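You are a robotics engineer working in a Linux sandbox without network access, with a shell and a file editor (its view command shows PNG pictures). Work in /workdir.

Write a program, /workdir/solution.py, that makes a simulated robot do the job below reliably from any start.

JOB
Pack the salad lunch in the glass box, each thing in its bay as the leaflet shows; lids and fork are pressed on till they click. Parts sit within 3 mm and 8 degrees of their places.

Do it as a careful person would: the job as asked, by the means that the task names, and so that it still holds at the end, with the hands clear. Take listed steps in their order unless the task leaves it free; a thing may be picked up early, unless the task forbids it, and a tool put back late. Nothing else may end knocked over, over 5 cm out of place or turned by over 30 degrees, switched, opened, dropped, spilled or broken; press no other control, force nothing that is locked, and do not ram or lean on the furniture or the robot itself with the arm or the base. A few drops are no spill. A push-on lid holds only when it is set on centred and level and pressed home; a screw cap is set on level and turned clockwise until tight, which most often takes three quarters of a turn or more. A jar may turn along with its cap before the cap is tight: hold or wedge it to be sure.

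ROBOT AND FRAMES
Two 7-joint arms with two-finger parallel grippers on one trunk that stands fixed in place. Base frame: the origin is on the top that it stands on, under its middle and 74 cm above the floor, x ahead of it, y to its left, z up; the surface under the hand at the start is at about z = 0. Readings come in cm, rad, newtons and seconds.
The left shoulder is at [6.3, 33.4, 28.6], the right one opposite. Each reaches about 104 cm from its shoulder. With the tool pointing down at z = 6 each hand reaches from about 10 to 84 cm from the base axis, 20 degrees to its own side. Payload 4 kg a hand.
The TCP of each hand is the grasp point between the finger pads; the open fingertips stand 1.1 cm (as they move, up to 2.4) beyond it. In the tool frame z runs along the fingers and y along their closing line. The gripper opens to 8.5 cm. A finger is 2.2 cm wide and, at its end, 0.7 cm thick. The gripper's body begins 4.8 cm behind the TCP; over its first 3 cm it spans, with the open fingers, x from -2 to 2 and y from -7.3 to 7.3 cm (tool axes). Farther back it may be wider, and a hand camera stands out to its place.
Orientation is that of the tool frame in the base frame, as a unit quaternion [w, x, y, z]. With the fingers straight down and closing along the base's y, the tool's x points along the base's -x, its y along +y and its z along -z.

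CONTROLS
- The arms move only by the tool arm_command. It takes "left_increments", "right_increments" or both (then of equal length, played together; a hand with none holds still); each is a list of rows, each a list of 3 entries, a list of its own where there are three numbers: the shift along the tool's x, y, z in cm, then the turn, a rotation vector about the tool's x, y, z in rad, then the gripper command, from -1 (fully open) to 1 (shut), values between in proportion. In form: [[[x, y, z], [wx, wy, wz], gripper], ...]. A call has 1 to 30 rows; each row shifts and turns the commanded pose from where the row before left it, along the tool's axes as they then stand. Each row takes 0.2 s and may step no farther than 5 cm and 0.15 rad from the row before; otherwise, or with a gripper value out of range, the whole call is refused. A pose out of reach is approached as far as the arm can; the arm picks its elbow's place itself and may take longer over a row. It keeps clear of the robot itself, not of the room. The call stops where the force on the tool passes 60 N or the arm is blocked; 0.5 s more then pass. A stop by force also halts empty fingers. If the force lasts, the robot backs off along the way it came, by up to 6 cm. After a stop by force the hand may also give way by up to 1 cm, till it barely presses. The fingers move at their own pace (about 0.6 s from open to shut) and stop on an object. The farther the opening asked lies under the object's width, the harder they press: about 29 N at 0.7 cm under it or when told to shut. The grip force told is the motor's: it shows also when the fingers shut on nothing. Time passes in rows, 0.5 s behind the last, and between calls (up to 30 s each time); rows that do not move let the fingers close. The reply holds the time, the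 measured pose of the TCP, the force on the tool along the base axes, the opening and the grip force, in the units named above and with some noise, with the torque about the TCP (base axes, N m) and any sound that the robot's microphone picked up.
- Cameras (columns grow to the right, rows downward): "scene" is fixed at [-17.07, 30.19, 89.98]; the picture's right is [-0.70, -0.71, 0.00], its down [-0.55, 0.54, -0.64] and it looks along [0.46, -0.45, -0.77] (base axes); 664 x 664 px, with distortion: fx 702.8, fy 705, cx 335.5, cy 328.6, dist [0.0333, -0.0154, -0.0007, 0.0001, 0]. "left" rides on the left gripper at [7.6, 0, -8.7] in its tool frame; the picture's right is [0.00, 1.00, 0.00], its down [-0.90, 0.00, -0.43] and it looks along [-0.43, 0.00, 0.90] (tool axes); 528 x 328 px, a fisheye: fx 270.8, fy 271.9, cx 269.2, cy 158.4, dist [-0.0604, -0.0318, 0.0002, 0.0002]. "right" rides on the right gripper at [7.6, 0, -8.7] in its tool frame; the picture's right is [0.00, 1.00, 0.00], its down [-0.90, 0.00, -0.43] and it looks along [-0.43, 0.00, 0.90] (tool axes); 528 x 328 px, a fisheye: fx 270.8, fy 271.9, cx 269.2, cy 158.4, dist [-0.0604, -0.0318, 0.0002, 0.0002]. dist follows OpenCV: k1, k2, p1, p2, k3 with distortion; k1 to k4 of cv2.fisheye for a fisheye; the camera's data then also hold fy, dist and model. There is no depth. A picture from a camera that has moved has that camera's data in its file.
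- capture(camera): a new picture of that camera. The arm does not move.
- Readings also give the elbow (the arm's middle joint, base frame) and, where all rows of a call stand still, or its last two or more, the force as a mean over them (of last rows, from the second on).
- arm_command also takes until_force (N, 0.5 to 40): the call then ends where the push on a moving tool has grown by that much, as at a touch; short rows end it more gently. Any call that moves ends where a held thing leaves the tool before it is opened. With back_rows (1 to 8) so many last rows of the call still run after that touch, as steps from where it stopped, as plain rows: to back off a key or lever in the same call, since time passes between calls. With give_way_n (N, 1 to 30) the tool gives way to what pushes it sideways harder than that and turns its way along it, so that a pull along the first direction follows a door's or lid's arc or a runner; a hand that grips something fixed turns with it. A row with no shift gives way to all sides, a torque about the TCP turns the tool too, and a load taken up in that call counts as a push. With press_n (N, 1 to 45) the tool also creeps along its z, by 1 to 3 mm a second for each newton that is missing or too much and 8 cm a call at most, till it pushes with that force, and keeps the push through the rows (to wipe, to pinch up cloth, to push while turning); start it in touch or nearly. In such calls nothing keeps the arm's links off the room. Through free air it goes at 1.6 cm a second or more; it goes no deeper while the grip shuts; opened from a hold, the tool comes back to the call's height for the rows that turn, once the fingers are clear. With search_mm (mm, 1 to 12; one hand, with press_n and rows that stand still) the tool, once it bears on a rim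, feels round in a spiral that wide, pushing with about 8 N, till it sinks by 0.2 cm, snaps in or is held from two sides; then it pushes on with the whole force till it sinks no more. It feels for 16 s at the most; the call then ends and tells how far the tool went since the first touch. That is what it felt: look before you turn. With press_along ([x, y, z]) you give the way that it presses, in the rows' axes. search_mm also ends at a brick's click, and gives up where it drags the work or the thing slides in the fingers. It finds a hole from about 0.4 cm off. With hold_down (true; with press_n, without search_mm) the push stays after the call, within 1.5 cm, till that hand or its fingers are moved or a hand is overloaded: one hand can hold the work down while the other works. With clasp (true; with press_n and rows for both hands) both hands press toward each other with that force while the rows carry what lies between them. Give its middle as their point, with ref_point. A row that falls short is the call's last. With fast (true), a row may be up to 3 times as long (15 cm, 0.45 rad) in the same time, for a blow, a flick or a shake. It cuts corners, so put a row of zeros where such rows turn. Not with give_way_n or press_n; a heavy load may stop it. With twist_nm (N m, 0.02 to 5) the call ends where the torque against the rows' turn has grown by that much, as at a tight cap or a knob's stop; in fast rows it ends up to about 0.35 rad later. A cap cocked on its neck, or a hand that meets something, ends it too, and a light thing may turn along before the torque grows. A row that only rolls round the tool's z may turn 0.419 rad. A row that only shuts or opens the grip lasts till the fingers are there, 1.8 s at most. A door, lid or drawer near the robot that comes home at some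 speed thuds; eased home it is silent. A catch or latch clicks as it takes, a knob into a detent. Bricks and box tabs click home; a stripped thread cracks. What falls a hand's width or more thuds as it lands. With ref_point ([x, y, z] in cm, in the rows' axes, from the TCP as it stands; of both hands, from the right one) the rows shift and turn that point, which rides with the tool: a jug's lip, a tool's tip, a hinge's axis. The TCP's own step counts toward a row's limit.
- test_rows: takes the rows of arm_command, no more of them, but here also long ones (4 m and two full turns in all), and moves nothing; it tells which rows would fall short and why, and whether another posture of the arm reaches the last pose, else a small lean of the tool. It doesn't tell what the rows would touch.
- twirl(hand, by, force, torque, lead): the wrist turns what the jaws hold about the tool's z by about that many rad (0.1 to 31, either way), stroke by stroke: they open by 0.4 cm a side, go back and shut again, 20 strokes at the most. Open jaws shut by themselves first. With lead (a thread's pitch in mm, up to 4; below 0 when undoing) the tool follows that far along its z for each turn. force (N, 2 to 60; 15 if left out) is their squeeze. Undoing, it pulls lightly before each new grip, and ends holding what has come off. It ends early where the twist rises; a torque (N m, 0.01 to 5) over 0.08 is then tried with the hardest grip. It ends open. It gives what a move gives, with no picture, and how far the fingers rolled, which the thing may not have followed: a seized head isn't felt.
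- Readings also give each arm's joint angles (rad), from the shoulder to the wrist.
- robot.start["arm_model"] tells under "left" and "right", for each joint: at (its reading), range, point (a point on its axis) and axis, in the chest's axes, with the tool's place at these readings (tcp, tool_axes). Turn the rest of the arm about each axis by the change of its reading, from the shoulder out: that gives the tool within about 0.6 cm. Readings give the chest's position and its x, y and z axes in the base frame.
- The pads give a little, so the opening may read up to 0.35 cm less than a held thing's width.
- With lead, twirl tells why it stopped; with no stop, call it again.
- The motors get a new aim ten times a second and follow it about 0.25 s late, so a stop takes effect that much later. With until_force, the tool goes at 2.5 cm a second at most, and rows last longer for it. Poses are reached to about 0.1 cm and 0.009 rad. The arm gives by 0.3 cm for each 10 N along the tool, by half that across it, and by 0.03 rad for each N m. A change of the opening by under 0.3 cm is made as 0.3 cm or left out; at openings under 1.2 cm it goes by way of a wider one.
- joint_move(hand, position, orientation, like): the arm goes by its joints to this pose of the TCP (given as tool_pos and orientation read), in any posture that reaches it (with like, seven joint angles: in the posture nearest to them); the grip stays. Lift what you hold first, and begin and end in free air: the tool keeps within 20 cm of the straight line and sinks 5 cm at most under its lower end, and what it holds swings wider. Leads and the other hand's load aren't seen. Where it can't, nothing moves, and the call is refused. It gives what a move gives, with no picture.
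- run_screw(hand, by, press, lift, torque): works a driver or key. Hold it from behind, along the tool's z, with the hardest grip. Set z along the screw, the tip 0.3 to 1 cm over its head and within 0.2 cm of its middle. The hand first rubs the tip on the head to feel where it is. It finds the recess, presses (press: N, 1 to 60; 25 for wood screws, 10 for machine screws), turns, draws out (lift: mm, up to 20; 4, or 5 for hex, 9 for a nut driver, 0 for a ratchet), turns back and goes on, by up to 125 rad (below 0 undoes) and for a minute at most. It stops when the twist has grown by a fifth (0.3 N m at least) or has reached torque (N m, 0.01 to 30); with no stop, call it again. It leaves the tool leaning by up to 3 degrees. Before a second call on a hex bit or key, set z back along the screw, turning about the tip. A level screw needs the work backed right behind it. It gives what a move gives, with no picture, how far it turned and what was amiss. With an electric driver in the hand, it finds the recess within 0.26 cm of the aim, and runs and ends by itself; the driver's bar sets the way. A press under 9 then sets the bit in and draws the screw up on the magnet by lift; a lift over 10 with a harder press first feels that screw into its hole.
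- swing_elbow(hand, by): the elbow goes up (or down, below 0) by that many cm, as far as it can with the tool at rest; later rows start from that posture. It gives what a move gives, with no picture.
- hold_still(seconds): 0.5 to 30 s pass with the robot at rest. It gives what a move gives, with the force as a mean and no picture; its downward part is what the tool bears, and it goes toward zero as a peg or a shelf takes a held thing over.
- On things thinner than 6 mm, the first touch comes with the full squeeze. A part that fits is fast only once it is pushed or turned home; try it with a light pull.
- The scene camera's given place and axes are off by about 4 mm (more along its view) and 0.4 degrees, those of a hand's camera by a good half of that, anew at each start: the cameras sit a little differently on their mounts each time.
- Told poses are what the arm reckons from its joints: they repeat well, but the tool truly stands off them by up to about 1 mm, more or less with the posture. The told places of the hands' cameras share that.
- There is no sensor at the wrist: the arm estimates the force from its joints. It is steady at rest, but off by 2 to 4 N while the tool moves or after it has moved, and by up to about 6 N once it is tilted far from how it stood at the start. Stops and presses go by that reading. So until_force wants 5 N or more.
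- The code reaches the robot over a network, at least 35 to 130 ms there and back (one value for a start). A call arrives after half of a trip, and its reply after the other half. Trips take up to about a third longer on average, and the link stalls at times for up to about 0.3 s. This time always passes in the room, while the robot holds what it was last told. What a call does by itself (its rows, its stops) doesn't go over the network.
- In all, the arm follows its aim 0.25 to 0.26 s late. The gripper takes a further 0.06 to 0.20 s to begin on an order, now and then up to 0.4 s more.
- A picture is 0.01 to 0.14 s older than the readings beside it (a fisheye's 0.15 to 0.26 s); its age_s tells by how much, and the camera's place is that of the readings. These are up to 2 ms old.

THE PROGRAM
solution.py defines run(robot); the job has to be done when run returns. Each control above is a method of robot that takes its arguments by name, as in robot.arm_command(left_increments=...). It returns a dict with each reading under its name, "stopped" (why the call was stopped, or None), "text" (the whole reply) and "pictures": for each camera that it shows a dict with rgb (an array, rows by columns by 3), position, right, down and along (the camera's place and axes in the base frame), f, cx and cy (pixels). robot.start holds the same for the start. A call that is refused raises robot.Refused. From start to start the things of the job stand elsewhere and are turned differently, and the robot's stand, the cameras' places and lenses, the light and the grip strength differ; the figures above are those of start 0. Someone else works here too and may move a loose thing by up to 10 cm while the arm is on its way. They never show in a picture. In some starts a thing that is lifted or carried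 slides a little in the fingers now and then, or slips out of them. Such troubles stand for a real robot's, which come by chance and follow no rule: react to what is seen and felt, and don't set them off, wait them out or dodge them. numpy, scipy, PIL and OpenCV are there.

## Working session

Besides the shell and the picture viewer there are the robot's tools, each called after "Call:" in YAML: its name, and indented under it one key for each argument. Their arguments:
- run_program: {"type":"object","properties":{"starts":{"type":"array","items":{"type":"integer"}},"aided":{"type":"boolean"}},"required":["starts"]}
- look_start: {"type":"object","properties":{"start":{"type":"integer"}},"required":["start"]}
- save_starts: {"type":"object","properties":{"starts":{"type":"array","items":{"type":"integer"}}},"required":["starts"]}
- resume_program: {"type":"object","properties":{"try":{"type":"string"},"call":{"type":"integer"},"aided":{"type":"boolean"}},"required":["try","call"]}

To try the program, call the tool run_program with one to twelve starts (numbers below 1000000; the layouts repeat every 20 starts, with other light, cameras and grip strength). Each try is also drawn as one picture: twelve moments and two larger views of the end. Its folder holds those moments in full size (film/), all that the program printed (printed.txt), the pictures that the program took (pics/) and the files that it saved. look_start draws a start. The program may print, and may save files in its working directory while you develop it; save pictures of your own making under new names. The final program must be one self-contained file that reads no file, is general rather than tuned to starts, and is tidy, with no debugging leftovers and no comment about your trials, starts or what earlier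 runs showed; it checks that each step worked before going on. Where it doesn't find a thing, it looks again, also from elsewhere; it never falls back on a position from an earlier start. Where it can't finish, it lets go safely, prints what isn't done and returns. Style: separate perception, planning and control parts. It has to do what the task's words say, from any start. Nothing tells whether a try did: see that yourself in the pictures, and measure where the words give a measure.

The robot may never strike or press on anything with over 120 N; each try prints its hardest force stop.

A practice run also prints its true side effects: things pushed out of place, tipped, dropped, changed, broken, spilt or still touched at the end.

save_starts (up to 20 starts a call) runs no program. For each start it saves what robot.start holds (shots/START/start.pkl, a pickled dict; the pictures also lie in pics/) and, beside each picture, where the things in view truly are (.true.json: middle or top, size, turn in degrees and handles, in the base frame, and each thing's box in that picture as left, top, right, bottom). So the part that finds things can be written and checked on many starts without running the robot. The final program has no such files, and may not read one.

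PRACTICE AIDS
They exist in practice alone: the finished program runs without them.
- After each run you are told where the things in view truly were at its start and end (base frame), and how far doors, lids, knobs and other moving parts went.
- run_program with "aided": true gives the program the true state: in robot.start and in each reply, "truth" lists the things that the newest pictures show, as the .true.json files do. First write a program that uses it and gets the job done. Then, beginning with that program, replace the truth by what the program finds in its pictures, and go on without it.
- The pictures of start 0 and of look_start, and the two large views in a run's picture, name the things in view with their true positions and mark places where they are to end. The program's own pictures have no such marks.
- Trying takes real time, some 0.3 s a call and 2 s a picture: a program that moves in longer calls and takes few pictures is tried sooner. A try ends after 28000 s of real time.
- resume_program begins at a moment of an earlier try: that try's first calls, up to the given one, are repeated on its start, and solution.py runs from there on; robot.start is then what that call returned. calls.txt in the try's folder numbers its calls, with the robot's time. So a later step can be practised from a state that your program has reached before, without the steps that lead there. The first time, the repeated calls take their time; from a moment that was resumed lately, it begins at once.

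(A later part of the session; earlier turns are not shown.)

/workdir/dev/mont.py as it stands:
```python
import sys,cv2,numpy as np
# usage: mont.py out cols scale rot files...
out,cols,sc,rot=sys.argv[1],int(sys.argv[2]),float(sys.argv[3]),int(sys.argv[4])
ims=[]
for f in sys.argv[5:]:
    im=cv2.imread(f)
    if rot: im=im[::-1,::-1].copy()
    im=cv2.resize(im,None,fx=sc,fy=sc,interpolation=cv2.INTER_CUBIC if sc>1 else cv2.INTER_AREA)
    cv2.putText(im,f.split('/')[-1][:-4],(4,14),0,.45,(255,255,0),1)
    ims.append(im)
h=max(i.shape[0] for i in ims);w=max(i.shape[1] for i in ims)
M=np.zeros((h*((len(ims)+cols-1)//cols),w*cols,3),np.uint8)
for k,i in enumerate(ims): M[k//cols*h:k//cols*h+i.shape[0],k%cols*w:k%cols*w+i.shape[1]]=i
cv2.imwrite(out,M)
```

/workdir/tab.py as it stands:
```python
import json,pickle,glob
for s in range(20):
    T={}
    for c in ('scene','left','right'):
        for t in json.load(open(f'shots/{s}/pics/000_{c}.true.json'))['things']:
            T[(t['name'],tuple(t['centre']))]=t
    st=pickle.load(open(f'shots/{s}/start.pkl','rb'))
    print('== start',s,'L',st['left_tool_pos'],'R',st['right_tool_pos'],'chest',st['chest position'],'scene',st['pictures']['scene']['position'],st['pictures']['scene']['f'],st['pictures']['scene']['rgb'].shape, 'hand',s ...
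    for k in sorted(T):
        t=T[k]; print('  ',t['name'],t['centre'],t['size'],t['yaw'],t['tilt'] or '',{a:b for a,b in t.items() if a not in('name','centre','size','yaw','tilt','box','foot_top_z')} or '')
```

```bash
cd /workdir; python3 tab.py | cut -c1-230; ls start0 start0/pics
```

```text
== start 0 L [45.96, -0.01, 36.22] R [48.39, -42.72, 30.62] chest [0.01, 0.0, 28.59] scene [-17.07  30.19  89.98] 702.8 (664, 664, 3) hand 270.8 fisheye (328, 528, 3) sh [6.0, 33.0, -12.83]
   bacon pot [22.5, -33.1, 2.9] [4.3, 4.3, 3.4] -91.0  
   boiled egg half [29.4, 4.4, 2.3] [5.5, 4.3, 2.2] 101.0  
   dressing pot [22.6, -25.6, 2.9] [4.3, 4.3, 3.4] -91.0  
   glass lunch box [29.4, -9.6, 3.2] [20.0, 13.4, 6.3] 170.0  
   lettuce chunk [37.0, 7.8, 3.1] [5.5, 5.0, 3.8] 16.0  
   long divider [34.8, 28.0, 3.6] [12.3, 1.1, 4.8] 1.0  
   lunch box lid [38.6, -48.5, 2.6] [20.4, 13.8, 2.7] -147.0  
   lunch leaflet [58.3, -11.8, 13.3] [42.0, 19.3, 26.5] -89.0  
   pot lid [19.9, -41.8, 1.8] [5.0, 5.0, 1.1] -26.0  
   pot lid [29.9, -32.5, 1.8] [5.0, 5.0, 1.1] 86.0  
   prep board [31.3, -37.7, 0.6] [30.0, 25.0, 1.2] -91.0  
   prep board [32.9, 17.5, 1.1] [28.0, 23.0, 2.2] -89.0  
   short divider [34.9, 17.4, 3.6] [9.2, 0.3, 4.8] 1.0  
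   short divider [34.9, 22.7, 3.6] [9.2, 0.3, 4.8] 1.0  
   travel fork [24.5, 22.2, 1.7] [16.0, 2.2, 0.9] -87.0  
== start 1 L [44.46, 11.87, 30.05] R [45.23, -30.09, 32.18] chest [-0.02, 0.0, 28.59] scene [-56.41 101.91 121.18] 887.2 (664, 664, 3) hand 270.8 fisheye (328, 528, 3) sh [6.0, 33.0, -12.83]
   bacon pot [23.1, -23.5, 2.9] [4.3, 4.3, 3.4] -90.0  
   boiled egg half [23.1, 18.2, 2.3] [5.5, 4.3, 2.2] -51.0  
   dressing pot [23.1, -16.0, 2.9] [4.3, 4.3, 3.4] -90.0  
   glass lunch box [28.2, -1.8, 3.2] [20.0, 13.4, 6.3] -170.0  
   lettuce chunk [44.8, 16.7, 2.8] [5.5, 5.0, 3.8] -15.0 20 
   long divider [37.0, 38.9, 3.6] [12.3, 1.1, 4.8] -8.0  
   lunch box lid [40.8, -33.8, 2.6] [20.4, 13.8, 2.7] 27.0  
   lunch leaflet [60.5, 2.5, 13.3] [42.0, 19.3, 26.5] -89.0  
   pot lid [13.6, -25.0, 0.6] [5.0, 5.0, 1.1] 154.0  
   pot lid [24.2, -31.2, 1.8] [5.0, 5.0, 1.1] 83.0  
   prep board [31.9, -28.0, 0.6] [30.0, 25.0, 1.2] -90.0  
   prep board [33.5, 28.8, 1.1] [28.0, 23.0, 2.2] -98.0  
   short divider [35.5, 28.4, 3.6] [9.2, 0.3, 4.8] -8.0  
   short divider [36.2, 33.7, 3.6] [9.2, 0.3, 4.8] -8.0  
   travel fork [25.9, 34.7, 1.7] [16.0, 2.2, 0.9] -96.0  
== start 2 L [42.35, 34.06, 29.32] R [45.18, -8.64, 31.53] chest [0.03, 0.02, 28.56] scene [-11.84 -30.32  93.06] 700.1 (664, 664, 3) hand 270.8 fisheye (328, 528, 3) sh [6.0, 33.0, -12.83]
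   bacon pot [26.9, -9.2, 2.9] [4.3, 4.3, 3.4] -116.0  
   boiled egg half [29.1, 25.9, 2.3] [5.5, 4.3, 2.2] -133.0  
   dressing pot [37.0, -3.7, 2.9] [4.3, 4.3, 3.4] 81.0  
   glass lunch box [28.9, 10.5, 3.2] [20.0, 13.4, 6.3] -90.0  
   lettuce chunk [39.4, 27.3, 3.1] [5.5, 5.0, 3.8] 83.0  
   long divider [33.9, 49.1, 3.6] [12.3, 1.1, 4.8] 2.0  
   lunch box lid [42.9, -26.1, 2.4] [20.4, 13.8, 2.7] 92.0 5 
   lunch leaflet [59.0, 13.9, 13.3] [42.0, 19.3, 26.5] -93.0  
   pot lid [8.4, -16.3, 0.6] [5.0, 5.0, 1.1] 154.0  
   pot lid [28.9, -18.9, 1.8] [5.0, 5.0, 1.1] -164.0  
   prep board [32.4, 38.5, 1.1] [28.0, 23.0, 2.2] -88.0  
   prep board [32.9, -18.0, 0.6] [30.0, 25.0, 1.2] -93.0  
   short divider [34.1, 43.8, 3.6] [9.2, 0.3, 4.8] 2.0  
   short divider [34.4, 38.5, 3.6] [9.2, 0.3, 4.8] 2.0  
   travel fork [23.8, 43.0, 1.7] [16.0, 2.2, 0.9] -86.0  
== start 3 L [49.17, 23.22, 28.67] R [43.72, -14.04, 28.45] chest [-0.0, 0.01, 28.59] scene [-23.23 -47.47  83.42] 668.0 (664, 664, 3) hand 270.8 fisheye (328, 528, 3) sh [6.0, 33.0, -12.83]
   bacon pot [20.0, -26.6, 2.9] [4.3, 4.3, 3.4] -1.0  
   boiled egg half [22.8, 23.4, 2.3] [5.5, 4.3, 2.2] -3.0  
   dressing pot [18.1, -11.0, 2.9] [4.3, 4.3, 3.4] -90.0  
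   glass lunch box [28.4, 4.7, 3.2] [20.0, 13.4, 6.3] -162.0  
   lettuce chunk [37.0, 26.7, 3.1] [5.5, 5.0, 3.8] -44.0  
   long divider [30.6, 46.3, 3.6] [12.3, 1.1, 4.8] -8.0  
   lunch box lid [31.7, -23.0, 2.6] [20.4, 13.8, 2.7] -90.0  
   lunch leaflet [54.4, 4.9, 13.3] [42.0, 19.3, 26.5] -90.0  
   pot lid [8.1, -23.4, 0.6] [5.0, 5.0, 1.1] -155.0  
   pot lid [18.1, -34.6, 1.8] [5.0, 5.0, 1.1] -90.0  
   prep board [26.9, -23.0, 0.6] [30.0, 25.0, 1.2] -90.0  
   prep board [27.3, 36.1, 1.1] [28.0, 23.0, 2.2] -98.0  
   short divider [29.2, 35.8, 3.6] [9.2, 0.3, 4.8] -8.0  
   short divider [29.9, 41.0, 3.6] [9.2, 0.3, 4.8] -8.0  
   travel fork [19.5, 42.0, 1.7] [16.0, 2.2, 0.9] -95.0  
== start 4 L [40.8, 21.22, 32.22] R [49.16, -23.16, 28.71] chest [0.01, -0.0, 28.57] scene [-92.21 131.08 150.27] 887.2 (664, 664, 3) hand 270.8 fisheye (328, 528, 3) sh [6.0, 33.0, -12.83]
   bacon pot [25.2, -6.0, 2.3] [4.3, 4.3, 3.4] -163.0 20 
   boiled egg half [38.8, 27.4, 2.3] [5.5, 4.3, 2.2] 24.0  
   dressing pot [37.8, -4.0, 2.1] [4.3, 4.3, 3.4] 25.0 86 
   glass lunch box [23.2, 6.8, 3.2] [20.0, 13.4, 6.3] -166.0  
   lettuce chunk [43.7, 19.0, 2.6] [5.5, 5.0, 3.8] -140.0 15 
   long divider [33.5, 44.1, 3.6] [12.3, 1.1, 4.8] 9.0  
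   lunch box lid [38.7, -29.6, 2.6] [20.4, 13.8, 2.7] 77.0  
   lunch leaflet [59.6, 7.0, 13.3] [42.0, 19.3, 26.5] -87.0  
   pot lid [8.6, -21.4, 0.6] [5.0, 5.0, 1.1] -29.0  
   pot lid [23.1, -34.6, 1.8] [5.0, 5.0, 1.1] -90.0  
   prep board [31.9, -23.0, 0.6] [30.0, 25.0, 1.2] -90.0  
   prep board [33.2, 33.5, 1.1] [28.0, 23.0, 2.2] -81.0  
   short divider [34.3, 38.9, 3.6] [9.2, 0.3, 4.8] 9.0  
   short divider [35.2, 33.7, 3.6] [9.2, 0.3, 4.8] 9.0  
   travel fork [24.1, 36.8, 1.7] [16.0, 2.2, 0.9] -78.0  
== start 5 L [44.15, 12.72, 33.71] R [46.75, -27.75, 30.73] chest [0.0, -0.0, 28.58] scene [-64.57 104.23 120.15] 887.2 (664, 664, 3) hand 270.8 fisheye (328, 528, 3) sh [6.0, 33.0, -12.83]
   bacon pot [18.1, -18.5, 2.9] [4.3, 4.3, 3.4] -90.0  
   boiled egg half [18.7, 21.4, 2.3] [5.5, 4.3, 2.2] 98.0  
   dressing pot [18.1, -11.0, 2.9] [4.3, 4.3, 3.4] -90.0  
   glass lunch box [29.5, 5.1, 3.2] [20.0, 13.4, 6.3] -180.0  
   lettuce chunk [26.7, 24.7, 3.1] [5.5, 5.0, 3.8] 179.0  
   long divider [31.7, 40.6, 3.6] [12.3, 1.1, 4.8] -8.0  
   lunch box lid [34.5, -31.0, 2.6] [20.4, 13.8, 2.7] 12.0  
   lunch leaflet [54.0, 2.8, 13.3] [42.0, 19.3, 26.5] -89.0  
   pot lid [18.1, -34.6, 1.8] [5.0, 5.0, 1.1] -90.0  
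   pot lid [18.1, -26.4, 1.8] [5.0, 5.0, 1.1] -90.0  
   prep board [26.9, -23.0, 0.6] [30.0, 25.0, 1.2] -90.0  
   prep board [28.2, 30.5, 1.1] [28.0, 23.0, 2.2] -98.0  
   short divider [30.2, 30.1, 3.6] [9.2, 0.3, 4.8] -8.0  
   short divider [30.9, 35.4, 3.6] [9.2, 0.3, 4.8] -8.0  
   travel fork [20.6, 36.5, 1.7] [16.0, 2.2, 0.9] -96.0  
== start 6 L [44.46, 11.53, 32.71] R [36.35, -28.21, 34.93] chest [0.01, 0.0, 28.58] scene [ -85.95 -130.14  154.78] 887.2 (664, 664, 3) hand 270.8 fisheye (328, 528, 3) sh [6.0, 33.0, -12.83]
   bacon pot [23.1, -23.5, 2.9] [4.3, 4.3, 3.4] -90.0  
   boiled egg half [38.8, 22.0, 2.3] [5.5, 4.3, 2.2] -103.0  
   dressing pot [23.1, -16.0, 2.9] [4.3, 4.3, 3.4] -90.0  
   glass lunch box [27.1, -0.2, 3.2] [20.0, 13.4, 6.3] -93.0  
   lettuce chunk [42.8, 12.8, 2.7] [5.5, 5.0, 3.8] -173.0 19 
   long divider [36.8, 39.5, 3.6] [12.3, 1.1, 4.8] -5.0  
   lunch box lid [36.7, -28.0, 2.6] [20.4, 13.8, 2.7] -90.0  
   lunch leaflet [58.8, -3.1, 13.3] [42.0, 19.3, 26.5] -90.0  
   pot lid [18.8, -30.7, 1.5] [5.0, 5.0, 1.1] -59.0 24 
   pot lid [23.1, -39.6, 1.8] [5.0, 5.0, 1.1] -90.0  
   prep board [31.9, -28.0, 0.6] [30.0, 25.0, 1.2] -90.0  
   prep board [33.9, 29.2, 1.1] [28.0, 23.0, 2.2] -95.0  
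   short divider [35.8, 29.0, 3.6] [9.2, 0.3, 4.8] -5.0  
   short divider [36.3, 34.2, 3.6] [9.2, 0.3, 4.8] -5.0  
   travel fork [25.9, 34.8, 1.7] [16.0, 2.2, 0.9] -93.0  
== start 7 L [53.77, -7.61, 33.02] R [39.48, -48.72, 30.97] chest [0.0, 0.0, 28.57] scene [  9.38 -76.34  87.58] 610.4 (664, 664, 3) hand 270.8 fisheye (328, 528, 3) sh [6.0, 33.0, -12.83]
   bacon pot [25.8, -32.8, 2.9] [4.3, 4.3, 3.4] 69.0  
   boiled egg half [26.0, 2.7, 1.8] [5.5, 4.3, 2.2] 125.0 41 
   dressing pot [41.8, -26.3, 2.9] [4.3, 4.3, 3.4] -178.0  
   glass lunch box [29.1, -9.4, 3.2] [20.0, 13.4, 6.3] 9.0  
   lettuce chunk [37.5, 6.2, 3.1] [5.5, 5.0, 3.8] -108.0  
   long divider [33.9, 28.5, 3.6] [12.3, 1.1, 4.8] 0.0  
   lunch box lid [39.2, -48.1, 2.6] [20.4, 13.8, 2.7] 151.0  
   lunch leaflet [58.5, -5.4, 13.3] [42.0, 19.3, 26.5] -86.0  
   pot lid [16.6, -40.1, 0.6] [5.0, 5.0, 1.1] -47.0  
   pot lid [23.1, -49.6, 1.8] [5.0, 5.0, 1.1] -90.0  
   prep board [31.9, -38.0, 0.6] [30.0, 25.0, 1.2] -90.0  
   short divider [33.9, 17.9, 3.6] [9.2, 0.3, 4.8] 0.0  
   short divider [33.9, 23.2, 3.6] [9.2, 0.3, 4.8] 0.0  
   travel fork [23.1, 32.6, 1.7] [16.0, 2.2, 0.9] 74.0  
== start 8 L [46.26, 28.53, 27.42] R [44.65, -11.0, 31.21] chest [-0.02, 0.0, 28.58] scene [-65.23 158.73 149.85] 887.2 (664, 664, 3) hand 270.8 fisheye (328, 528, 3) sh [6.0, 33.0, -12.83]
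   bacon pot [31.9, -8.2, 2.9] [4.3, 4.3, 3.4] 160.0  
   boiled egg half [29.7, 30.2, 2.3] [5.5, 4.3, 2.2] 86.0  
   dressing pot [42.7, -1.3, 2.3] [4.3, 4.3, 3.4] -23.0 21 
   glass lunch box [23.5, 13.3, 3.2] [20.0, 13.4, 6.3] -10.0  
   lettuce chunk [44.5, 34.1, 2.8] [5.5, 5.0, 3.8] -20.0 19 
   long divider [33.9, 48.5, 3.6] [12.3, 1.1, 4.8] 0.0  
   lunch box lid [42.4, -21.6, 2.6] [20.4, 13.8, 2.7] -180.0  
   lunch leaflet [58.5, 8.3, 13.3] [42.0, 19.3, 26.5] -90.0  
   pot lid [22.7, -28.9, 1.8] [5.0, 5.0, 1.1] -93.0  
   pot lid [23.3, -18.3, 1.8] [5.0, 5.0, 1.1] -97.0  
   prep board [31.9, 38.0, 1.1] [28.0, 23.0, 2.2] -90.0  
   prep board [32.1, -17.8, 0.6] [30.0, 25.0, 1.2] -93.0  
   short divider [33.9, 37.9, 3.6] [9.2, 0.3, 4.8] 0.0  
   short divider [33.9, 43.2, 3.6] [9.2, 0.3, 4.8] 0.0  
   travel fork [23.5, 42.8, 1.7] [16.0, 2.2, 0.9] -88.0  
== start 9 L [45.78, -4.48, 36.25] R [45.44, -58.26, 25.46] chest [-0.01, -0.02, 28.59] scene [-62.17  92.02 119.36] 887.2 (664, 664, 3) hand 270.8 fisheye (328, 528, 3) sh [6.0, 33.0, -12.83]
   bacon pot [23.1, -33.5, 2.9] [4.3, 4.3, 3.4] -90.0  
   boiled egg half [23.1, 7.2, 2.3] [5.5, 4.3, 2.2] 73.0  
   dressing pot [23.6, -21.6, 2.4] [4.3, 4.3, 3.4] 123.0 27 
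   glass lunch box [29.4, -8.2, 3.2] [20.0, 13.4, 6.3] -171.0  
   lettuce chunk [44.8, 13.3, 2.7] [5.5, 5.0, 3.8] -84.0 20 
   long divider [34.4, 28.8, 3.6] [12.3, 1.1, 4.8] -2.0  
   lunch box lid [39.9, -46.4, 2.6] [20.4, 13.8, 2.7] -125.0  
   lunch leaflet [59.4, -2.1, 13.3] [42.0, 19.3, 26.5] -91.0  
   pot lid [19.0, -42.2, 1.6] [5.0, 5.0, 1.1] 82.0 27 
   pot lid [23.1, -49.6, 1.8] [5.0, 5.0, 1.1] -90.0  
   prep board [31.9, -38.0, 0.6] [30.0, 25.0, 1.2] -90.0  
   prep board [32.1, 18.4, 1.1] [28.0, 23.0, 2.2] -92.0  
   short divider [34.1, 18.2, 3.6] [9.2, 0.3, 4.8] -2.0  
   short divider [34.2, 23.5, 3.6] [9.2, 0.3, 4.8] -2.0  
   travel fork [23.8, 23.5, 1.7] [16.0, 2.2, 0.9] -90.0  
== start 10 L [45.56, 6.13, 26.21] R [47.15, -27.14, 30.13] chest [-0.01, -0.01, 28.59] scene [-31.23 129.43 104.15] 887.2 (664, 664, 3) hand 270.8 fisheye (328, 528, 3) sh [6.0, 33.0, -12.83]
   bacon pot [43.0, -14.0, 2.9] [4.3, 4.3, 3.4] 134.0  
   boiled egg half [26.4, 17.4, 2.3] [5.5, 4.3, 2.2] 73.0  
   dressing pot [23.1, -16.0, 2.9] [4.3, 4.3, 3.4] -90.0  
   glass lunch box [32.4, 0.4, 3.2] [20.0, 13.4, 6.3] 7.0  
   lettuce chunk [40.2, 22.7, 3.1] [5.5, 5.0, 3.8] -113.0  
   long divider [33.9, 38.5, 3.6] [12.3, 1.1, 4.8] 0.0  
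   lunch box lid [38.2, -37.7, 2.6] [20.4, 13.8, 2.7] -84.0  
   lunch leaflet [59.2, 4.0, 13.3] [42.0, 19.3, 26.5] -93.0  
   pot lid [15.3, -25.3, 0.6] [5.0, 5.0, 1.1] -171.0  
   pot lid [23.1, -39.6, 1.8] [5.0, 5.0, 1.1] -90.0  
   prep board [31.9, -28.0, 0.6] [30.0, 25.0, 1.2] -90.0  
   prep board [31.9, 28.0, 1.1] [28.0, 23.0, 2.2] -90.0  
   short divider [33.9, 27.9, 3.6] [9.2, 0.3, 4.8] 0.0  
   short divider [33.9, 33.2, 3.6] [9.2, 0.3, 4.8] 0.0  
   travel fork [23.0, 24.7, 1.7] [16.0, 2.2, 0.9] 177.0  
== start 11 L [40.52, 21.74, 29.0] R [45.16, -8.57, 31.55] chest [0.01, 0.01, 28.56] scene [-13.25 -35.21  92.21] 623.1 (664, 664, 3) hand 270.8 fisheye (328, 528, 3) sh [6.0, 33.0, -12.83]
   bacon pot [33.1, 0.4, 2.1] [4.3, 4.3, 3.4] -27.0 86 
   boiled egg half [29.9, 32.2, 2.3] [5.5, 4.3, 2.2] 163.0  
   dressing pot [23.1, -6.0, 2.9] [4.3, 4.3, 3.4] -90.0  
   glass lunch box [32.8, 11.0, 3.2] [20.0, 13.4, 6.3] 13.0  
   lettuce chunk [45.1, 31.7, 2.7] [5.5, 5.0, 3.8] 164.0 17 
   long divider [33.9, 48.5, 3.6] [12.3, 1.1, 4.8] 0.0  
   lunch box lid [43.5, -23.1, 2.6] [20.4, 13.8, 2.7] -158.0  
   lunch leaflet [60.0, 11.6, 13.3] [42.0, 19.3, 26.5] -89.0  
   pot lid [15.4, -20.5, 0.6] [5.0, 5.0, 1.1] 102.0  
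   pot lid [23.1, -29.6, 1.8] [5.0, 5.0, 1.1] -90.0  
   prep board [31.9, -18.0, 0.6] [30.0, 25.0, 1.2] -90.0  
   prep board [31.9, 38.0, 1.1] [28.0, 23.0, 2.2] -90.0  
   short divider [33.9, 37.9, 3.6] [9.2, 0.3, 4.8] 0.0  
   short divider [33.9, 43.2, 3.6] [9.2, 0.3, 4.8] 0.0  
   travel fork [22.8, 47.5, 1.7] [16.0, 2.2, 0.9] -78.0  
== start 12 L [47.05, 27.21, 28.9] R [45.22, -8.26, 32.67] chest [0.02, -0.0, 28.57] scene [-11.58 -32.59  92.86] 597.0 (664, 664, 3) hand 270.8 fisheye (328, 528, 3) sh [6.0, 33.0, -12.83]
   bacon pot [22.7, -13.6, 2.9] [4.3, 4.3, 3.4] -90.0  
   boiled egg half [24.8, 27.1, 2.3] [5.5, 4.3, 2.2] -99.0  
   dressing pot [40.8, -1.3, 2.3] [4.3, 4.3, 3.4] -20.0 23 
   glass lunch box [22.8, 12.9, 3.2] [20.0, 13.4, 6.3] -178.0  
   lettuce chunk [43.0, 25.7, 3.1] [5.5, 5.0, 3.8] 42.0  
   long divider [34.8, 47.7, 3.6] [12.3, 1.1, 4.8] -2.0  
   lunch box lid [38.1, -19.3, 2.6] [20.4, 13.8, 2.7] 88.0  
   lunch leaflet [60.0, 12.7, 13.3] [42.0, 19.3, 26.5] -90.0  
   pot lid [7.6, -21.6, 0.6] [5.0, 5.0, 1.1] 157.0  
   pot lid [22.7, -29.7, 1.8] [5.0, 5.0, 1.1] -90.0  
   prep board [31.5, -18.1, 0.6] [30.0, 25.0, 1.2] -90.0  
   prep board [32.4, 37.3, 1.1] [28.0, 23.0, 2.2] -92.0  
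   short divider [34.4, 37.1, 3.6] [9.2, 0.3, 4.8] -2.0  
   short divider [34.6, 42.4, 3.6] [9.2, 0.3, 4.8] -2.0  
   travel fork [24.2, 42.4, 1.7] [16.0, 2.2, 0.9] -90.0  
== start 13 L [54.28, 2.81, 27.93] R [45.25, -43.42, 35.43] chest [-0.01, -0.01, 28.56] scene [-43.13 110.22 131.54] 887.2 (664, 664, 3) hand 270.8 fisheye (328, 528, 3) sh [6.0, 33.0, -12.83]
   bacon pot [17.9, -24.5, 2.9] [4.3, 4.3, 3.4] -89.0  
   boiled egg half [27.2, 25.4, 2.3] [5.5, 4.3, 2.2] 15.0  
   dressing pot [19.7, -17.8, 2.9] [4.3, 4.3, 3.4] -76.0  
   glass lunch box [26.0, -4.4, 3.2] [20.0, 13.4, 6.3] 0.0  
   lettuce chunk [38.6, 20.7, 3.1] [5.5, 5.0, 3.8] -51.0  
   long divider [28.2, 40.7, 3.6] [12.3, 1.1, 4.8] 11.0  
   lunch box lid [31.5, -28.8, 2.6] [20.4, 13.8, 2.7] -89.0  
   lunch leaflet [54.2, 2.4, 13.3] [42.0, 19.3, 26.5] -89.0  
   pot lid [18.0, -32.4, 1.8] [5.0, 5.0, 1.1] -89.0  
   pot lid [18.1, -40.6, 1.8] [5.0, 5.0, 1.1] -89.0  
   prep board [26.7, -28.9, 0.6] [30.0, 25.0, 1.2] -89.0  
   short divider [29.2, 35.5, 3.6] [9.2, 0.3, 4.8] 11.0  
   short divider [30.2, 30.3, 3.6] [9.2, 0.3, 4.8] 11.0  
   travel fork [19.0, 33.1, 1.7] [16.0, 2.2, 0.9] -77.0  
== start 14 L [43.18, 15.68, 33.09] R [42.74, -17.04, 28.7] chest [-0.0, 0.01, 28.56] scene [-78.28 144.47 150.68] 887.2 (664, 664, 3) hand 270.8 fisheye (328, 528, 3) sh [6.0, 33.0, -12.83]
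   bacon pot [18.1, -18.5, 2.9] [4.3, 4.3, 3.4] -90.0  
   boiled egg half [21.7, 24.6, 2.3] [5.5, 4.3, 2.2] -15.0  
   dressing pot [25.2, -4.9, 2.1] [4.3, 4.3, 3.4] 9.0 86 
   glass lunch box [30.4, 4.5, 3.2] [20.0, 13.4, 6.3] 1.0  
   lettuce chunk [31.7, 19.9, 3.1] [5.5, 5.0, 3.8] 124.0  
   long divider [28.9, 43.5, 3.6] [12.3, 1.1, 4.8] 0.0  
   lunch box lid [31.7, -23.0, 2.6] [20.4, 13.8, 2.7] -90.0  
   lunch leaflet [53.4, 7.6, 13.3] [42.0, 19.3, 26.5] -88.0  
   pot lid [-0.4, -22.3, 0.6] [5.0, 5.0, 1.1] 91.0  
   pot lid [19.0, -29.0, 1.8] [5.0, 5.0, 1.1] 157.0  
   prep board [26.9, -23.0, 0.6] [30.0, 25.0, 1.2] -90.0  
   prep board [26.9, 33.0, 1.1] [28.0, 23.0, 2.2] -90.0  
   short divider [28.9, 32.9, 3.6] [9.2, 0.3, 4.8] 0.0  
   short divider [28.9, 38.2, 3.6] [9.2, 0.3, 4.8] 0.0  
   travel fork [18.5, 37.8, 1.7] [16.0, 2.2, 0.9] -88.0  
== start 15 L [45.16, 30.27, 34.05] R [44.27, -12.3, 25.53] chest [-0.01, 0.0, 28.57] scene [-84.48 158.81 134.97] 887.2 (664, 664, 3) hand 270.8 fisheye (328, 528, 3) sh [6.0, 33.0, -12.83]
   bacon pot [23.1, -13.5, 2.9] [4.3, 4.3, 3.4] -90.0  
   boiled egg half [22.8, 31.7, 2.3] [5.5, 4.3, 2.2] -105.0  
   dressing pot [23.1, -6.0, 2.9] [4.3, 4.3, 3.4] -90.0  
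   glass lunch box [29.0, 11.1, 3.2] [20.0, 13.4, 6.3] -98.0  
   lettuce chunk [30.3, 28.6, 3.1] [5.5, 5.0, 3.8] -114.0  
   long divider [34.4, 49.4, 3.6] [12.3, 1.1, 4.8] -3.0  
   lunch box lid [36.7, -18.0, 2.6] [20.4, 13.8, 2.7] -90.0  
   lunch leaflet [57.7, 17.6, 13.3] [42.0, 19.3, 26.5] -85.0  
   pot lid [15.3, -21.8, 0.6] [5.0, 5.0, 1.1] -124.0  
   pot lid [25.0, -29.7, 1.8] [5.0, 5.0, 1.1] -135.0  
   prep board [31.8, 39.0, 1.1] [28.0, 23.0, 2.2] -93.0  
   prep board [31.9, -18.0, 0.6] [30.0, 25.0, 1.2] -90.0  
   short divider [33.8, 38.8, 3.6] [9.2, 0.3, 4.8] -3.0  
   short divider [34.1, 44.1, 3.6] [9.2, 0.3, 4.8] -3.0  
   travel fork [23.7, 44.3, 1.7] [16.0, 2.2, 0.9] -91.0  
== start 16 L [43.74, 14.06, 29.73] R [49.42, -22.64, 27.06] chest [-0.01, 0.01, 28.57] scene [-41.57  76.45 156.06] 887.2 (664, 664, 3) hand 270.8 fisheye (328, 528, 3) sh [6.0, 33.0, -12.83]
   bacon pot [34.8, -14.3, 2.9] [4.3, 4.3, 3.4] -9.0  
   boiled egg half [18.5, 20.8, 2.3] [5.5, 4.3, 2.2] -122.0  
   dressing pot [26.5, -9.9, 2.9] [4.3, 4.3, 3.4] -134.0  
   glass lunch box [23.9, 3.2, 3.2] [20.0, 13.4, 6.3] 9.0  
   lettuce chunk [28.5, 20.6, 3.1] [5.5, 5.0, 3.8] 113.0  
   long divider [29.9, 43.0, 3.6] [12.3, 1.1, 4.8] -8.0  
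   lunch box lid [32.1, -33.1, 2.6] [20.4, 13.8, 2.7] -100.0  
   lunch leaflet [53.2, 12.2, 13.3] [42.0, 19.3, 26.5] -92.0  
   pot lid [8.2, -23.6, 0.6] [5.0, 5.0, 1.1] -149.0  
   pot lid [18.1, -34.6, 1.8] [5.0, 5.0, 1.1] -90.0  
   prep board [26.3, 32.9, 1.1] [28.0, 23.0, 2.2] -98.0  
   prep board [26.9, -23.0, 0.6] [30.0, 25.0, 1.2] -90.0  
   short divider [28.3, 32.5, 3.6] [9.2, 0.3, 4.8] -8.0  
   short divider [29.1, 37.8, 3.6] [9.2, 0.3, 4.8] -8.0  
   travel fork [18.7, 38.9, 1.7] [16.0, 2.2, 0.9] -96.0  
== start 17 L [40.42, 21.9, 35.13] R [37.31, -4.96, 32.29] chest [-0.01, 0.01, 28.58] scene [ 7.61 84.26 71.51] 694.3 (664, 664, 3) hand 270.8 fisheye (328, 528, 3) sh [6.0, 33.0, -12.83]
   bacon pot [43.2, -8.6, 2.9] [4.3, 4.3, 3.4] 131.0  
   boiled egg half [31.3, 27.3, 2.3] [5.5, 4.3, 2.2] 38.0  
   dressing pot [22.6, -5.0, 2.9] [4.3, 4.3, 3.4] 115.0  
   glass lunch box [27.7, 9.9, 3.2] [20.0, 13.4, 6.3] -86.0  
   lettuce chunk [44.9, 34.6, 2.8] [5.5, 5.0, 3.8] -1.0 20 
   long divider [36.7, 49.2, 3.6] [12.3, 1.1, 4.8] -10.0  
   lunch box lid [40.4, -24.9, 2.5] [20.4, 13.8, 2.7] 100.0 4 
   lunch leaflet [58.9, 9.7, 13.3] [42.0, 19.3, 26.5] -92.0  
   pot lid [19.6, -17.1, 1.8] [5.0, 5.0, 1.1] -50.0  
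   pot lid [23.1, -29.6, 1.8] [5.0, 5.0, 1.1] -90.0  
   prep board [31.9, -18.0, 0.6] [30.0, 25.0, 1.2] -90.0  
   prep board [32.8, 39.2, 1.1] [28.0, 23.0, 2.2] -100.0  
   short divider [34.8, 38.8, 3.6] [9.2, 0.3, 4.8] -10.0  
   short divider [35.7, 44.0, 3.6] [9.2, 0.3, 4.8] -10.0  
   travel fork [25.4, 45.4, 1.7] [16.0, 2.2, 0.9] -98.0  
== start 18 L [43.63, 14.51, 29.46] R [40.78, -21.22, 35.03] chest [-0.0, -0.01, 28.59] scene [-10.95 -38.9   92.88] 611.6 (664, 664, 3) hand 270.8 fisheye (328, 528, 3) sh [6.0, 33.0, -12.83]
   bacon pot [24.4, -17.6, 2.9] [4.3, 4.3, 3.4] 72.0  
   boiled egg half [29.4, 27.9, 2.3] [5.5, 4.3, 2.2] -170.0  
   dressing pot [23.1, -11.0, 2.9] [4.3, 4.3, 3.4] -90.0  
   glass lunch box [25.3, 4.9, 3.2] [20.0, 13.4, 6.3] -142.0  
   lettuce chunk [45.1, 28.8, 2.7] [5.5, 5.0, 3.8] -154.0 16 
   long divider [33.9, 43.5, 3.6] [12.3, 1.1, 4.8] 0.0  
   lunch box lid [42.0, -28.8, 2.6] [20.4, 13.8, 2.7] 42.0  
   lunch leaflet [60.5, 12.2, 13.3] [42.0, 19.3, 26.5] -90.0  
   pot lid [18.4, -27.3, 1.4] [5.0, 5.0, 1.1] 74.0 21 
   pot lid [23.1, -34.6, 1.8] [5.0, 5.0, 1.1] -90.0  
   prep board [31.9, -23.0, 0.6] [30.0, 25.0, 1.2] -90.0  
   prep board [31.9, 33.0, 1.1] [28.0, 23.0, 2.2] -90.0  
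   short divider [33.9, 32.9, 3.6] [9.2, 0.3, 4.8] 0.0  
   short divider [33.9, 38.2, 3.6] [9.2, 0.3, 4.8] 0.0  
   travel fork [22.5, 40.7, 1.7] [16.0, 2.2, 0.9] -92.0  
== start 19 L [41.84, 19.09, 31.99] R [47.89, -25.72, 28.62] chest [-0.0, 0.01, 28.58] scene [-31.7  119.1  130.89] 887.2 (664, 664, 3) hand 270.8 fisheye (328, 528, 3) sh [6.0, 33.0, -12.83]
   bacon pot [24.7, -18.2, 2.9] [4.3, 4.3, 3.4] -14.0  
   boiled egg half [29.0, 17.1, 1.3] [5.5, 4.3, 2.2] 10.0 12 
   dressing pot [23.1, -11.0, 2.9] [4.3, 4.3, 3.4] -90.0  
   glass lunch box [26.8, 2.2, 3.2] [20.0, 13.4, 6.3] 179.0  
   lettuce chunk [37.8, 20.8, 3.1] [5.5, 5.0, 3.8] 125.0  
   long divider [33.9, 43.5, 3.6] [12.3, 1.1, 4.8] 0.0  
   lunch box lid [42.8, -30.9, 2.5] [20.4, 13.8, 2.7] -54.0 7 
   lunch leaflet [58.1, 16.8, 13.3] [42.0, 19.3, 26.5] -88.0  
   pot lid [20.7, -26.6, 1.8] [5.0, 5.0, 1.1] -90.0  
   pot lid [23.1, -34.6, 1.8] [5.0, 5.0, 1.1] -90.0  
   prep board [31.9, -23.0, 0.6] [30.0, 25.0, 1.2] -90.0  
   prep board [31.9, 33.0, 1.1] [28.0, 23.0, 2.2] -90.0  
   short divider [33.9, 32.9, 3.6] [9.2, 0.3, 4.8] 0.0  
   short divider [33.9, 38.2, 3.6] [9.2, 0.3, 4.8] 0.0  
   travel fork [23.3, 43.7, 1.7] [16.0, 2.2, 0.9] -106.0  
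start0:
pics

start0/pics:
000_left.json
000_left.png
000_right.json
000_right.png
000_scene.json
000_scene.png
```

View /workdir/start0/pics/000_scene.png

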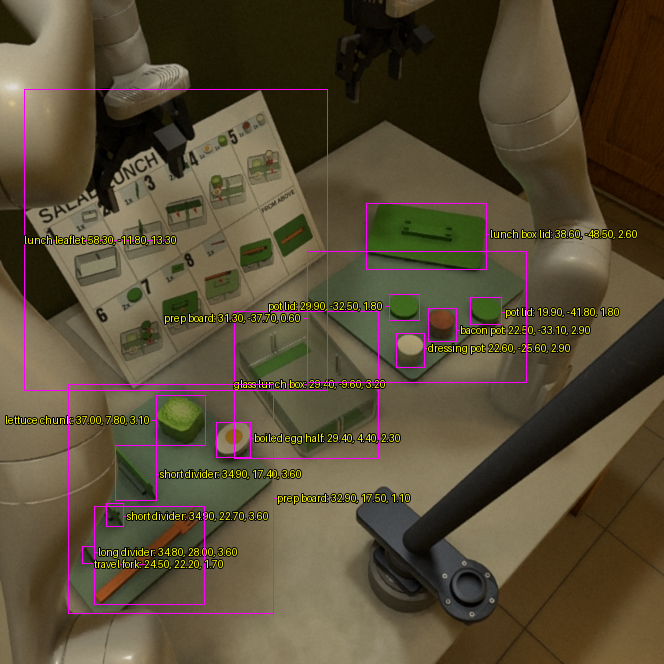

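```bash
cd /workdir; ls runs/004_start0 | head -100 | tr '\n' ' '; echo; ls runs/006_start0 | grep png | tr '\n' ' '; echo; ls runs/008_start0 | grep png| tr '\n' ' '; ls runs/009_start0 | grep png| tr '\n' ' '; python3 dev/mont.py /tmp/m.png 3 1 0 shots/0/pics/000_left.png shots/0/pics/000_right.png shots/4/pics/000_left.png shots/4/pics/000_right.png shots/11/pics/000_right.png shots/14/pics/000_right.png shots/7/pics/000_left.png shots/17/pics/000_right.png shots/19/pics/000_left.png
```

```text
box_s1.pkl box_s1.png box_s2.pkl box_s2.png box_top1.pkl box_top1.png box_top2.pkl box_top2.png calls.txt div_a.pkl div_a.png div_b.pkl div_b.png div_c.pkl div_c.png div_top.pkl div_top.png egg_a.pkl egg_a.png egg_top.pkl egg_top.png film film.png fork_a.pkl fork_a.png fork_top.pkl fork_top.png leaf_00.pkl leaf_00.png leaf_01.pkl leaf_01.png leaf_02.pkl leaf_02.png leaf_03.pkl leaf_03.png leaf_04.pkl leaf_04.png leaf_10.pkl leaf_10.png leaf_11.pkl leaf_11.png leaf_12.pkl leaf_12.png leaf_13.pkl leaf_13.png leaf_14.pkl leaf_14.png let_a.pkl let_a.png let_top.pkl let_top.png lid_a.pkl lid_a.png lid_b.pkl lid_b.png lid_c.pkl lid_c.png lid_d.pkl lid_d.png lid_top.pkl lid_top.png pics pot_a.pkl pot_a.png pot_b.pkl pot_b.png pot_c.pkl pot_c.png printed.txt solution.py 
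b_done.png b_held.png b_in.png b_over.png film.png l0_done.png l0_held.png l0_in.png l0_over.png l0_pre.png l_done.png l_held.png l_in.png l_over.png s0_done.png s0_held.png s0_in.png s0_over.png s0_pre.png s1_done.png s1_held.png s1_in.png s1_over.png s1_pre.png 
b_done.png b_held.png b_in.png b_pre.png d_done.png d_held.png d_in.png d_pre.png film.png fork_pre.png lid_done.png lid_held.png lid_in.png lid_over.png lid_pre.png lid_touch.png pl0_done.png pl0_held.png pl0_in.png pl0_over.png pl0_pre.png pl0_touch.png pl1_done.png pl1_held.png pl1_in.png pl1_over.png pl1_pre.png pl1_touch.png film.png fork_done.png fork_done2.png fork_done3.png fork_held.png fork_in.png fork_over.png fork_pre.png fork_pre2.png fork_touch.png 
```

View /tmp/m.png

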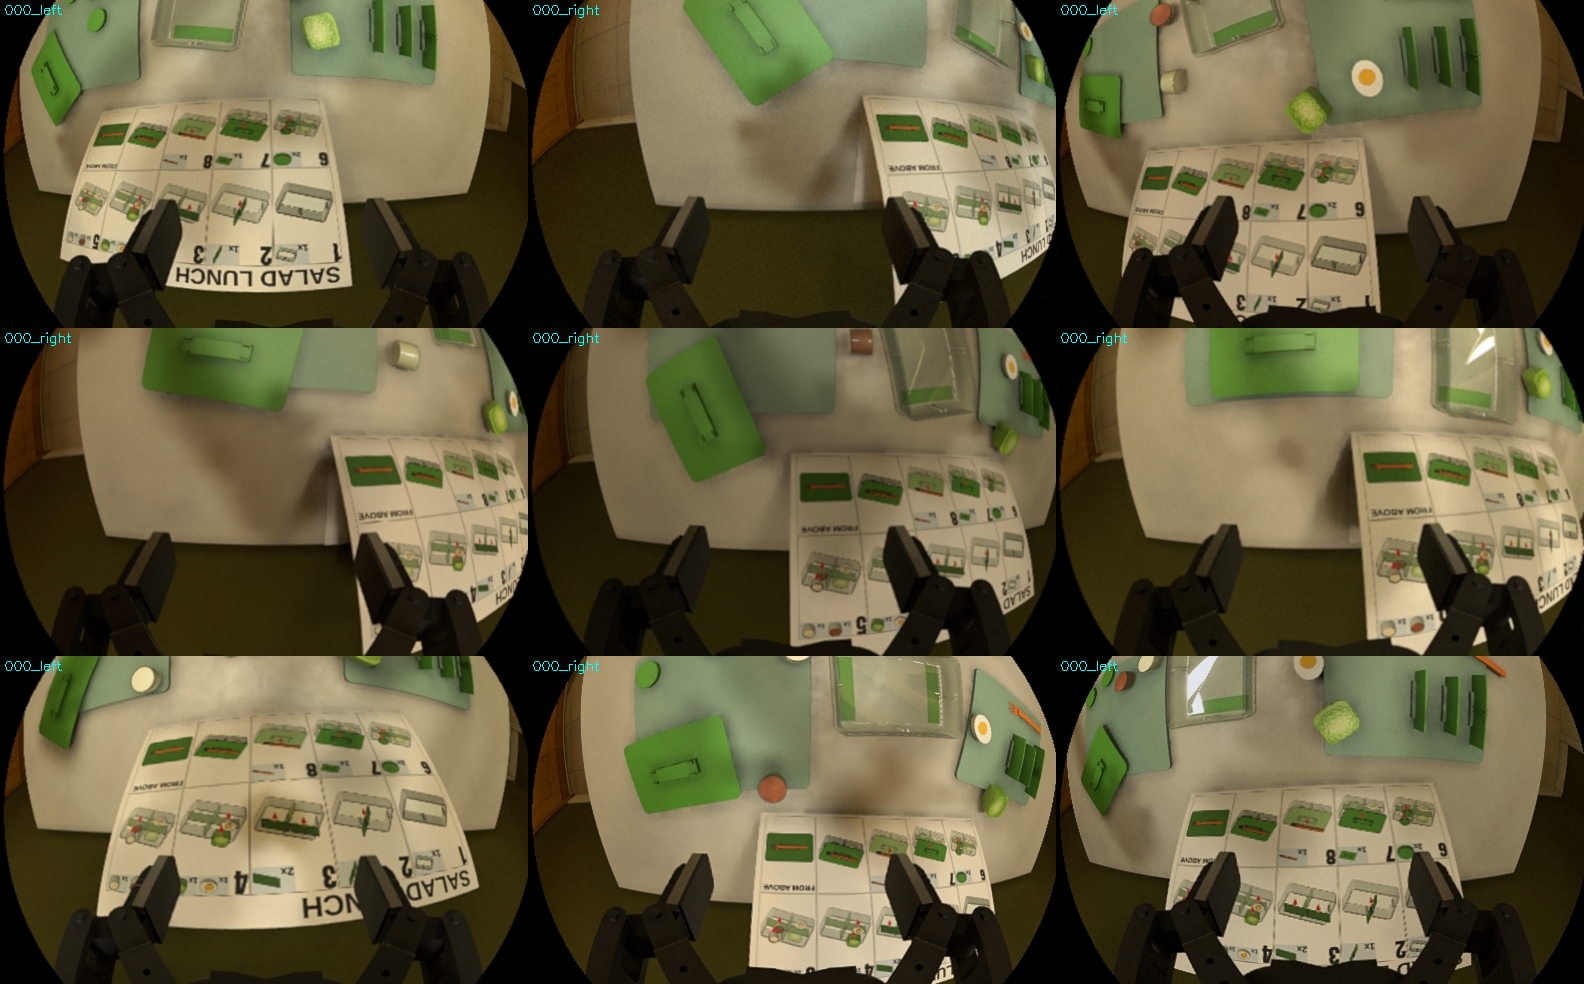

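```bash
cd /workdir/runs; python3 ../dev/mont.py /tmp/m.png 3 1 0 004_start0/{div_a,div_top,egg_a,let_a,pot_a,lid_a,fork_a}.png 006_start0/{l0_held,l0_over,l_held,l_over,b_in}.png 008_start0/{d_held,pl0_over,lid_over}.png
```

```text
(no output)
```

View /tmp/m.png

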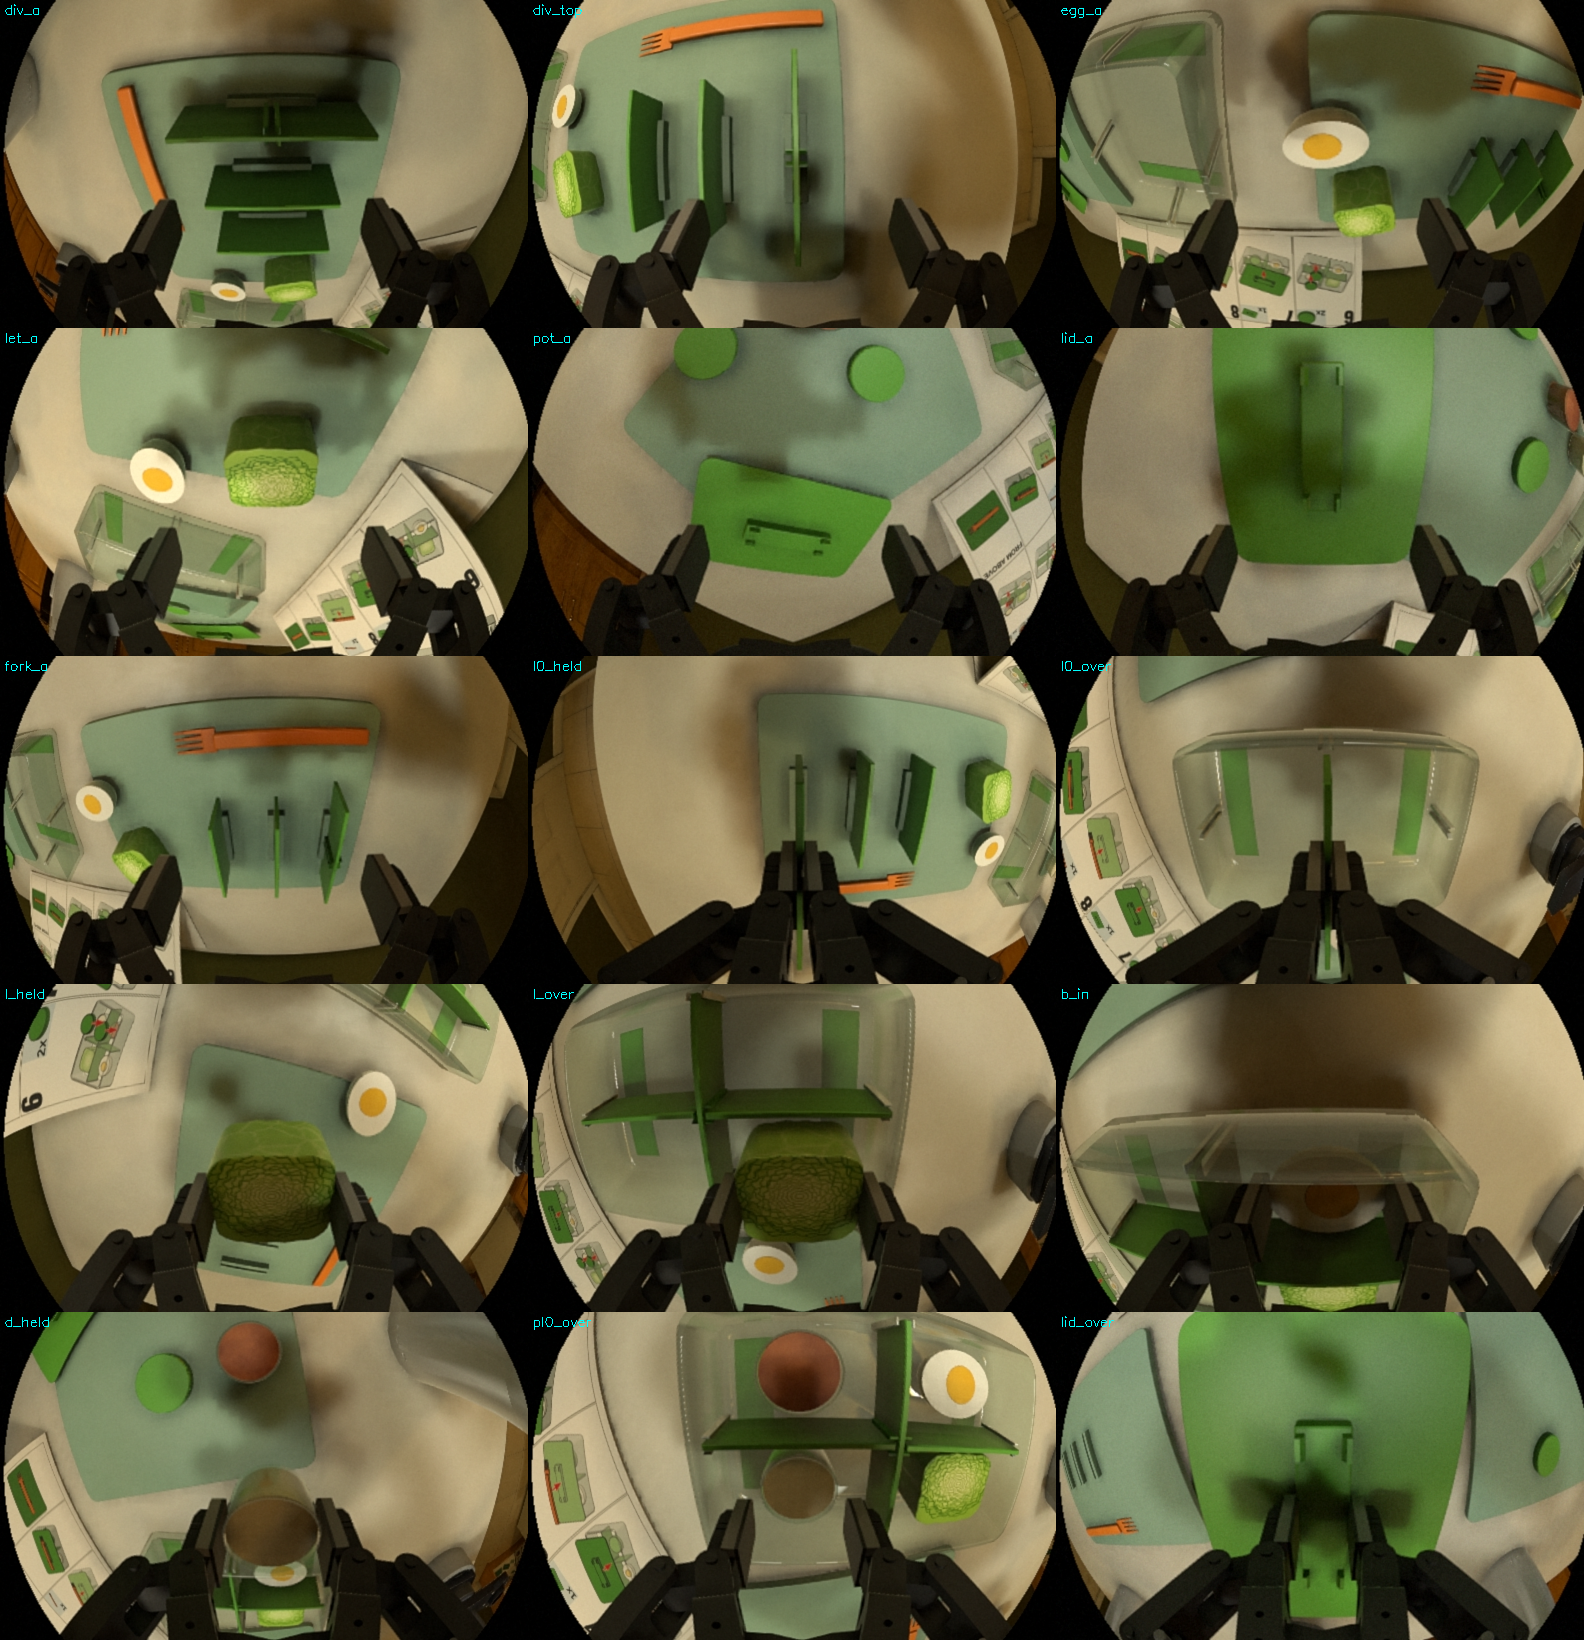

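```bash
cd /workdir/runs/006_start0; ls pics | head -12; head -12 calls.txt | cut -c1-200; cat pics/$(ls pics | grep json | sed -n 5p); df -h /workdir | tail -1; python3 -c "
import pickle
d=pickle.load(open('l0_held.pkl','rb')); p=d['pic']; print({k:v for k,v in p.items() if k!='rgb'}); print(d['truth'][:2])
s=pickle.load(open('/workdir/shots/0/start.pkl','rb')); print(s.keys())"
```

```text
000_left.json
000_left.png
000_right.json
000_right.png
000_scene.json
000_scene.png
010_left.json
010_left.png
017_left.json
017_left.png
023_left.json
023_left.png
1 3.0 s arm_command
2 3.1 s test_rows
3 6.2 s arm_command
4 7.6 s arm_command
5 8.8 s arm_command
6 11.9 s arm_command
7 13.0 s hold_still
8 13.1 s capture
9 14.9 s arm_command
10 16.2 s arm_command
11 17.4 s arm_command
12 18.5 s arm_command
{"position": [44.3, 28.28, 24.53], "right": [0.0173, -0.9999, 0.0014], "down": [-0.901, -0.0149, 0.4335], "along": [-0.4334, -0.0088, -0.9012], "f": 270.8, "cx": 269.2, "cy": 158.4, "fy": 271.9, "dist": [-0.0604, -0.0318, 0.0002, 0.0002], "model": "fisheye", "age_s": 0.191}/dev/vda        252G  1.7G   80G   2% /
{'position': array([44.3 , 28.28, 24.53]), 'right': array([ 0.0173, -0.9999,  0.0014]), 'down': array([-0.901 , -0.0149,  0.4335]), 'along': array([-0.4334, -0.0088, -0.9012]), 'f': 270.8, 'cx': 269.2, 'cy': 158.4, 'fy': 271.9, 'dist': array([-0.0604, -0.0318,  0.0002,  0.0002]), 'model': 'fisheye', 'age_s': 0.191}
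[{'name': 'glass lunch box', 'centre': [29.4, -9.6, 3.2], 'size': [20.0, 13.4, 6.3], 'yaw': 170.0, 'tilt': 0, 'foot_top_z': [0.0, 6.3]}, {'name': 'long divider', 'centre': [34.8, 28.1, 12.6], 'size': [12.3, 1.1, 4.8], 'yaw': 1.0, 'tilt': 0, 'foot_top_z': [10.2, 15.0]}]
dict_keys(['stopped', 'text', 'time', 'left_tool_pos', 'left_orientation', 'left_force', 'left_ft_torque', 'left_opening', 'left_gripper_force', 'left_joint angles', 'left_elbow', 'right_tool_pos', 'right_orientation', 'right_force', 'right_ft_torque', 'right_opening', 'right_gripper_force', 'right_joint angles', 'right_elbow', 'chest position', 'chest axes', 'pictures', 'arm_model'])
```

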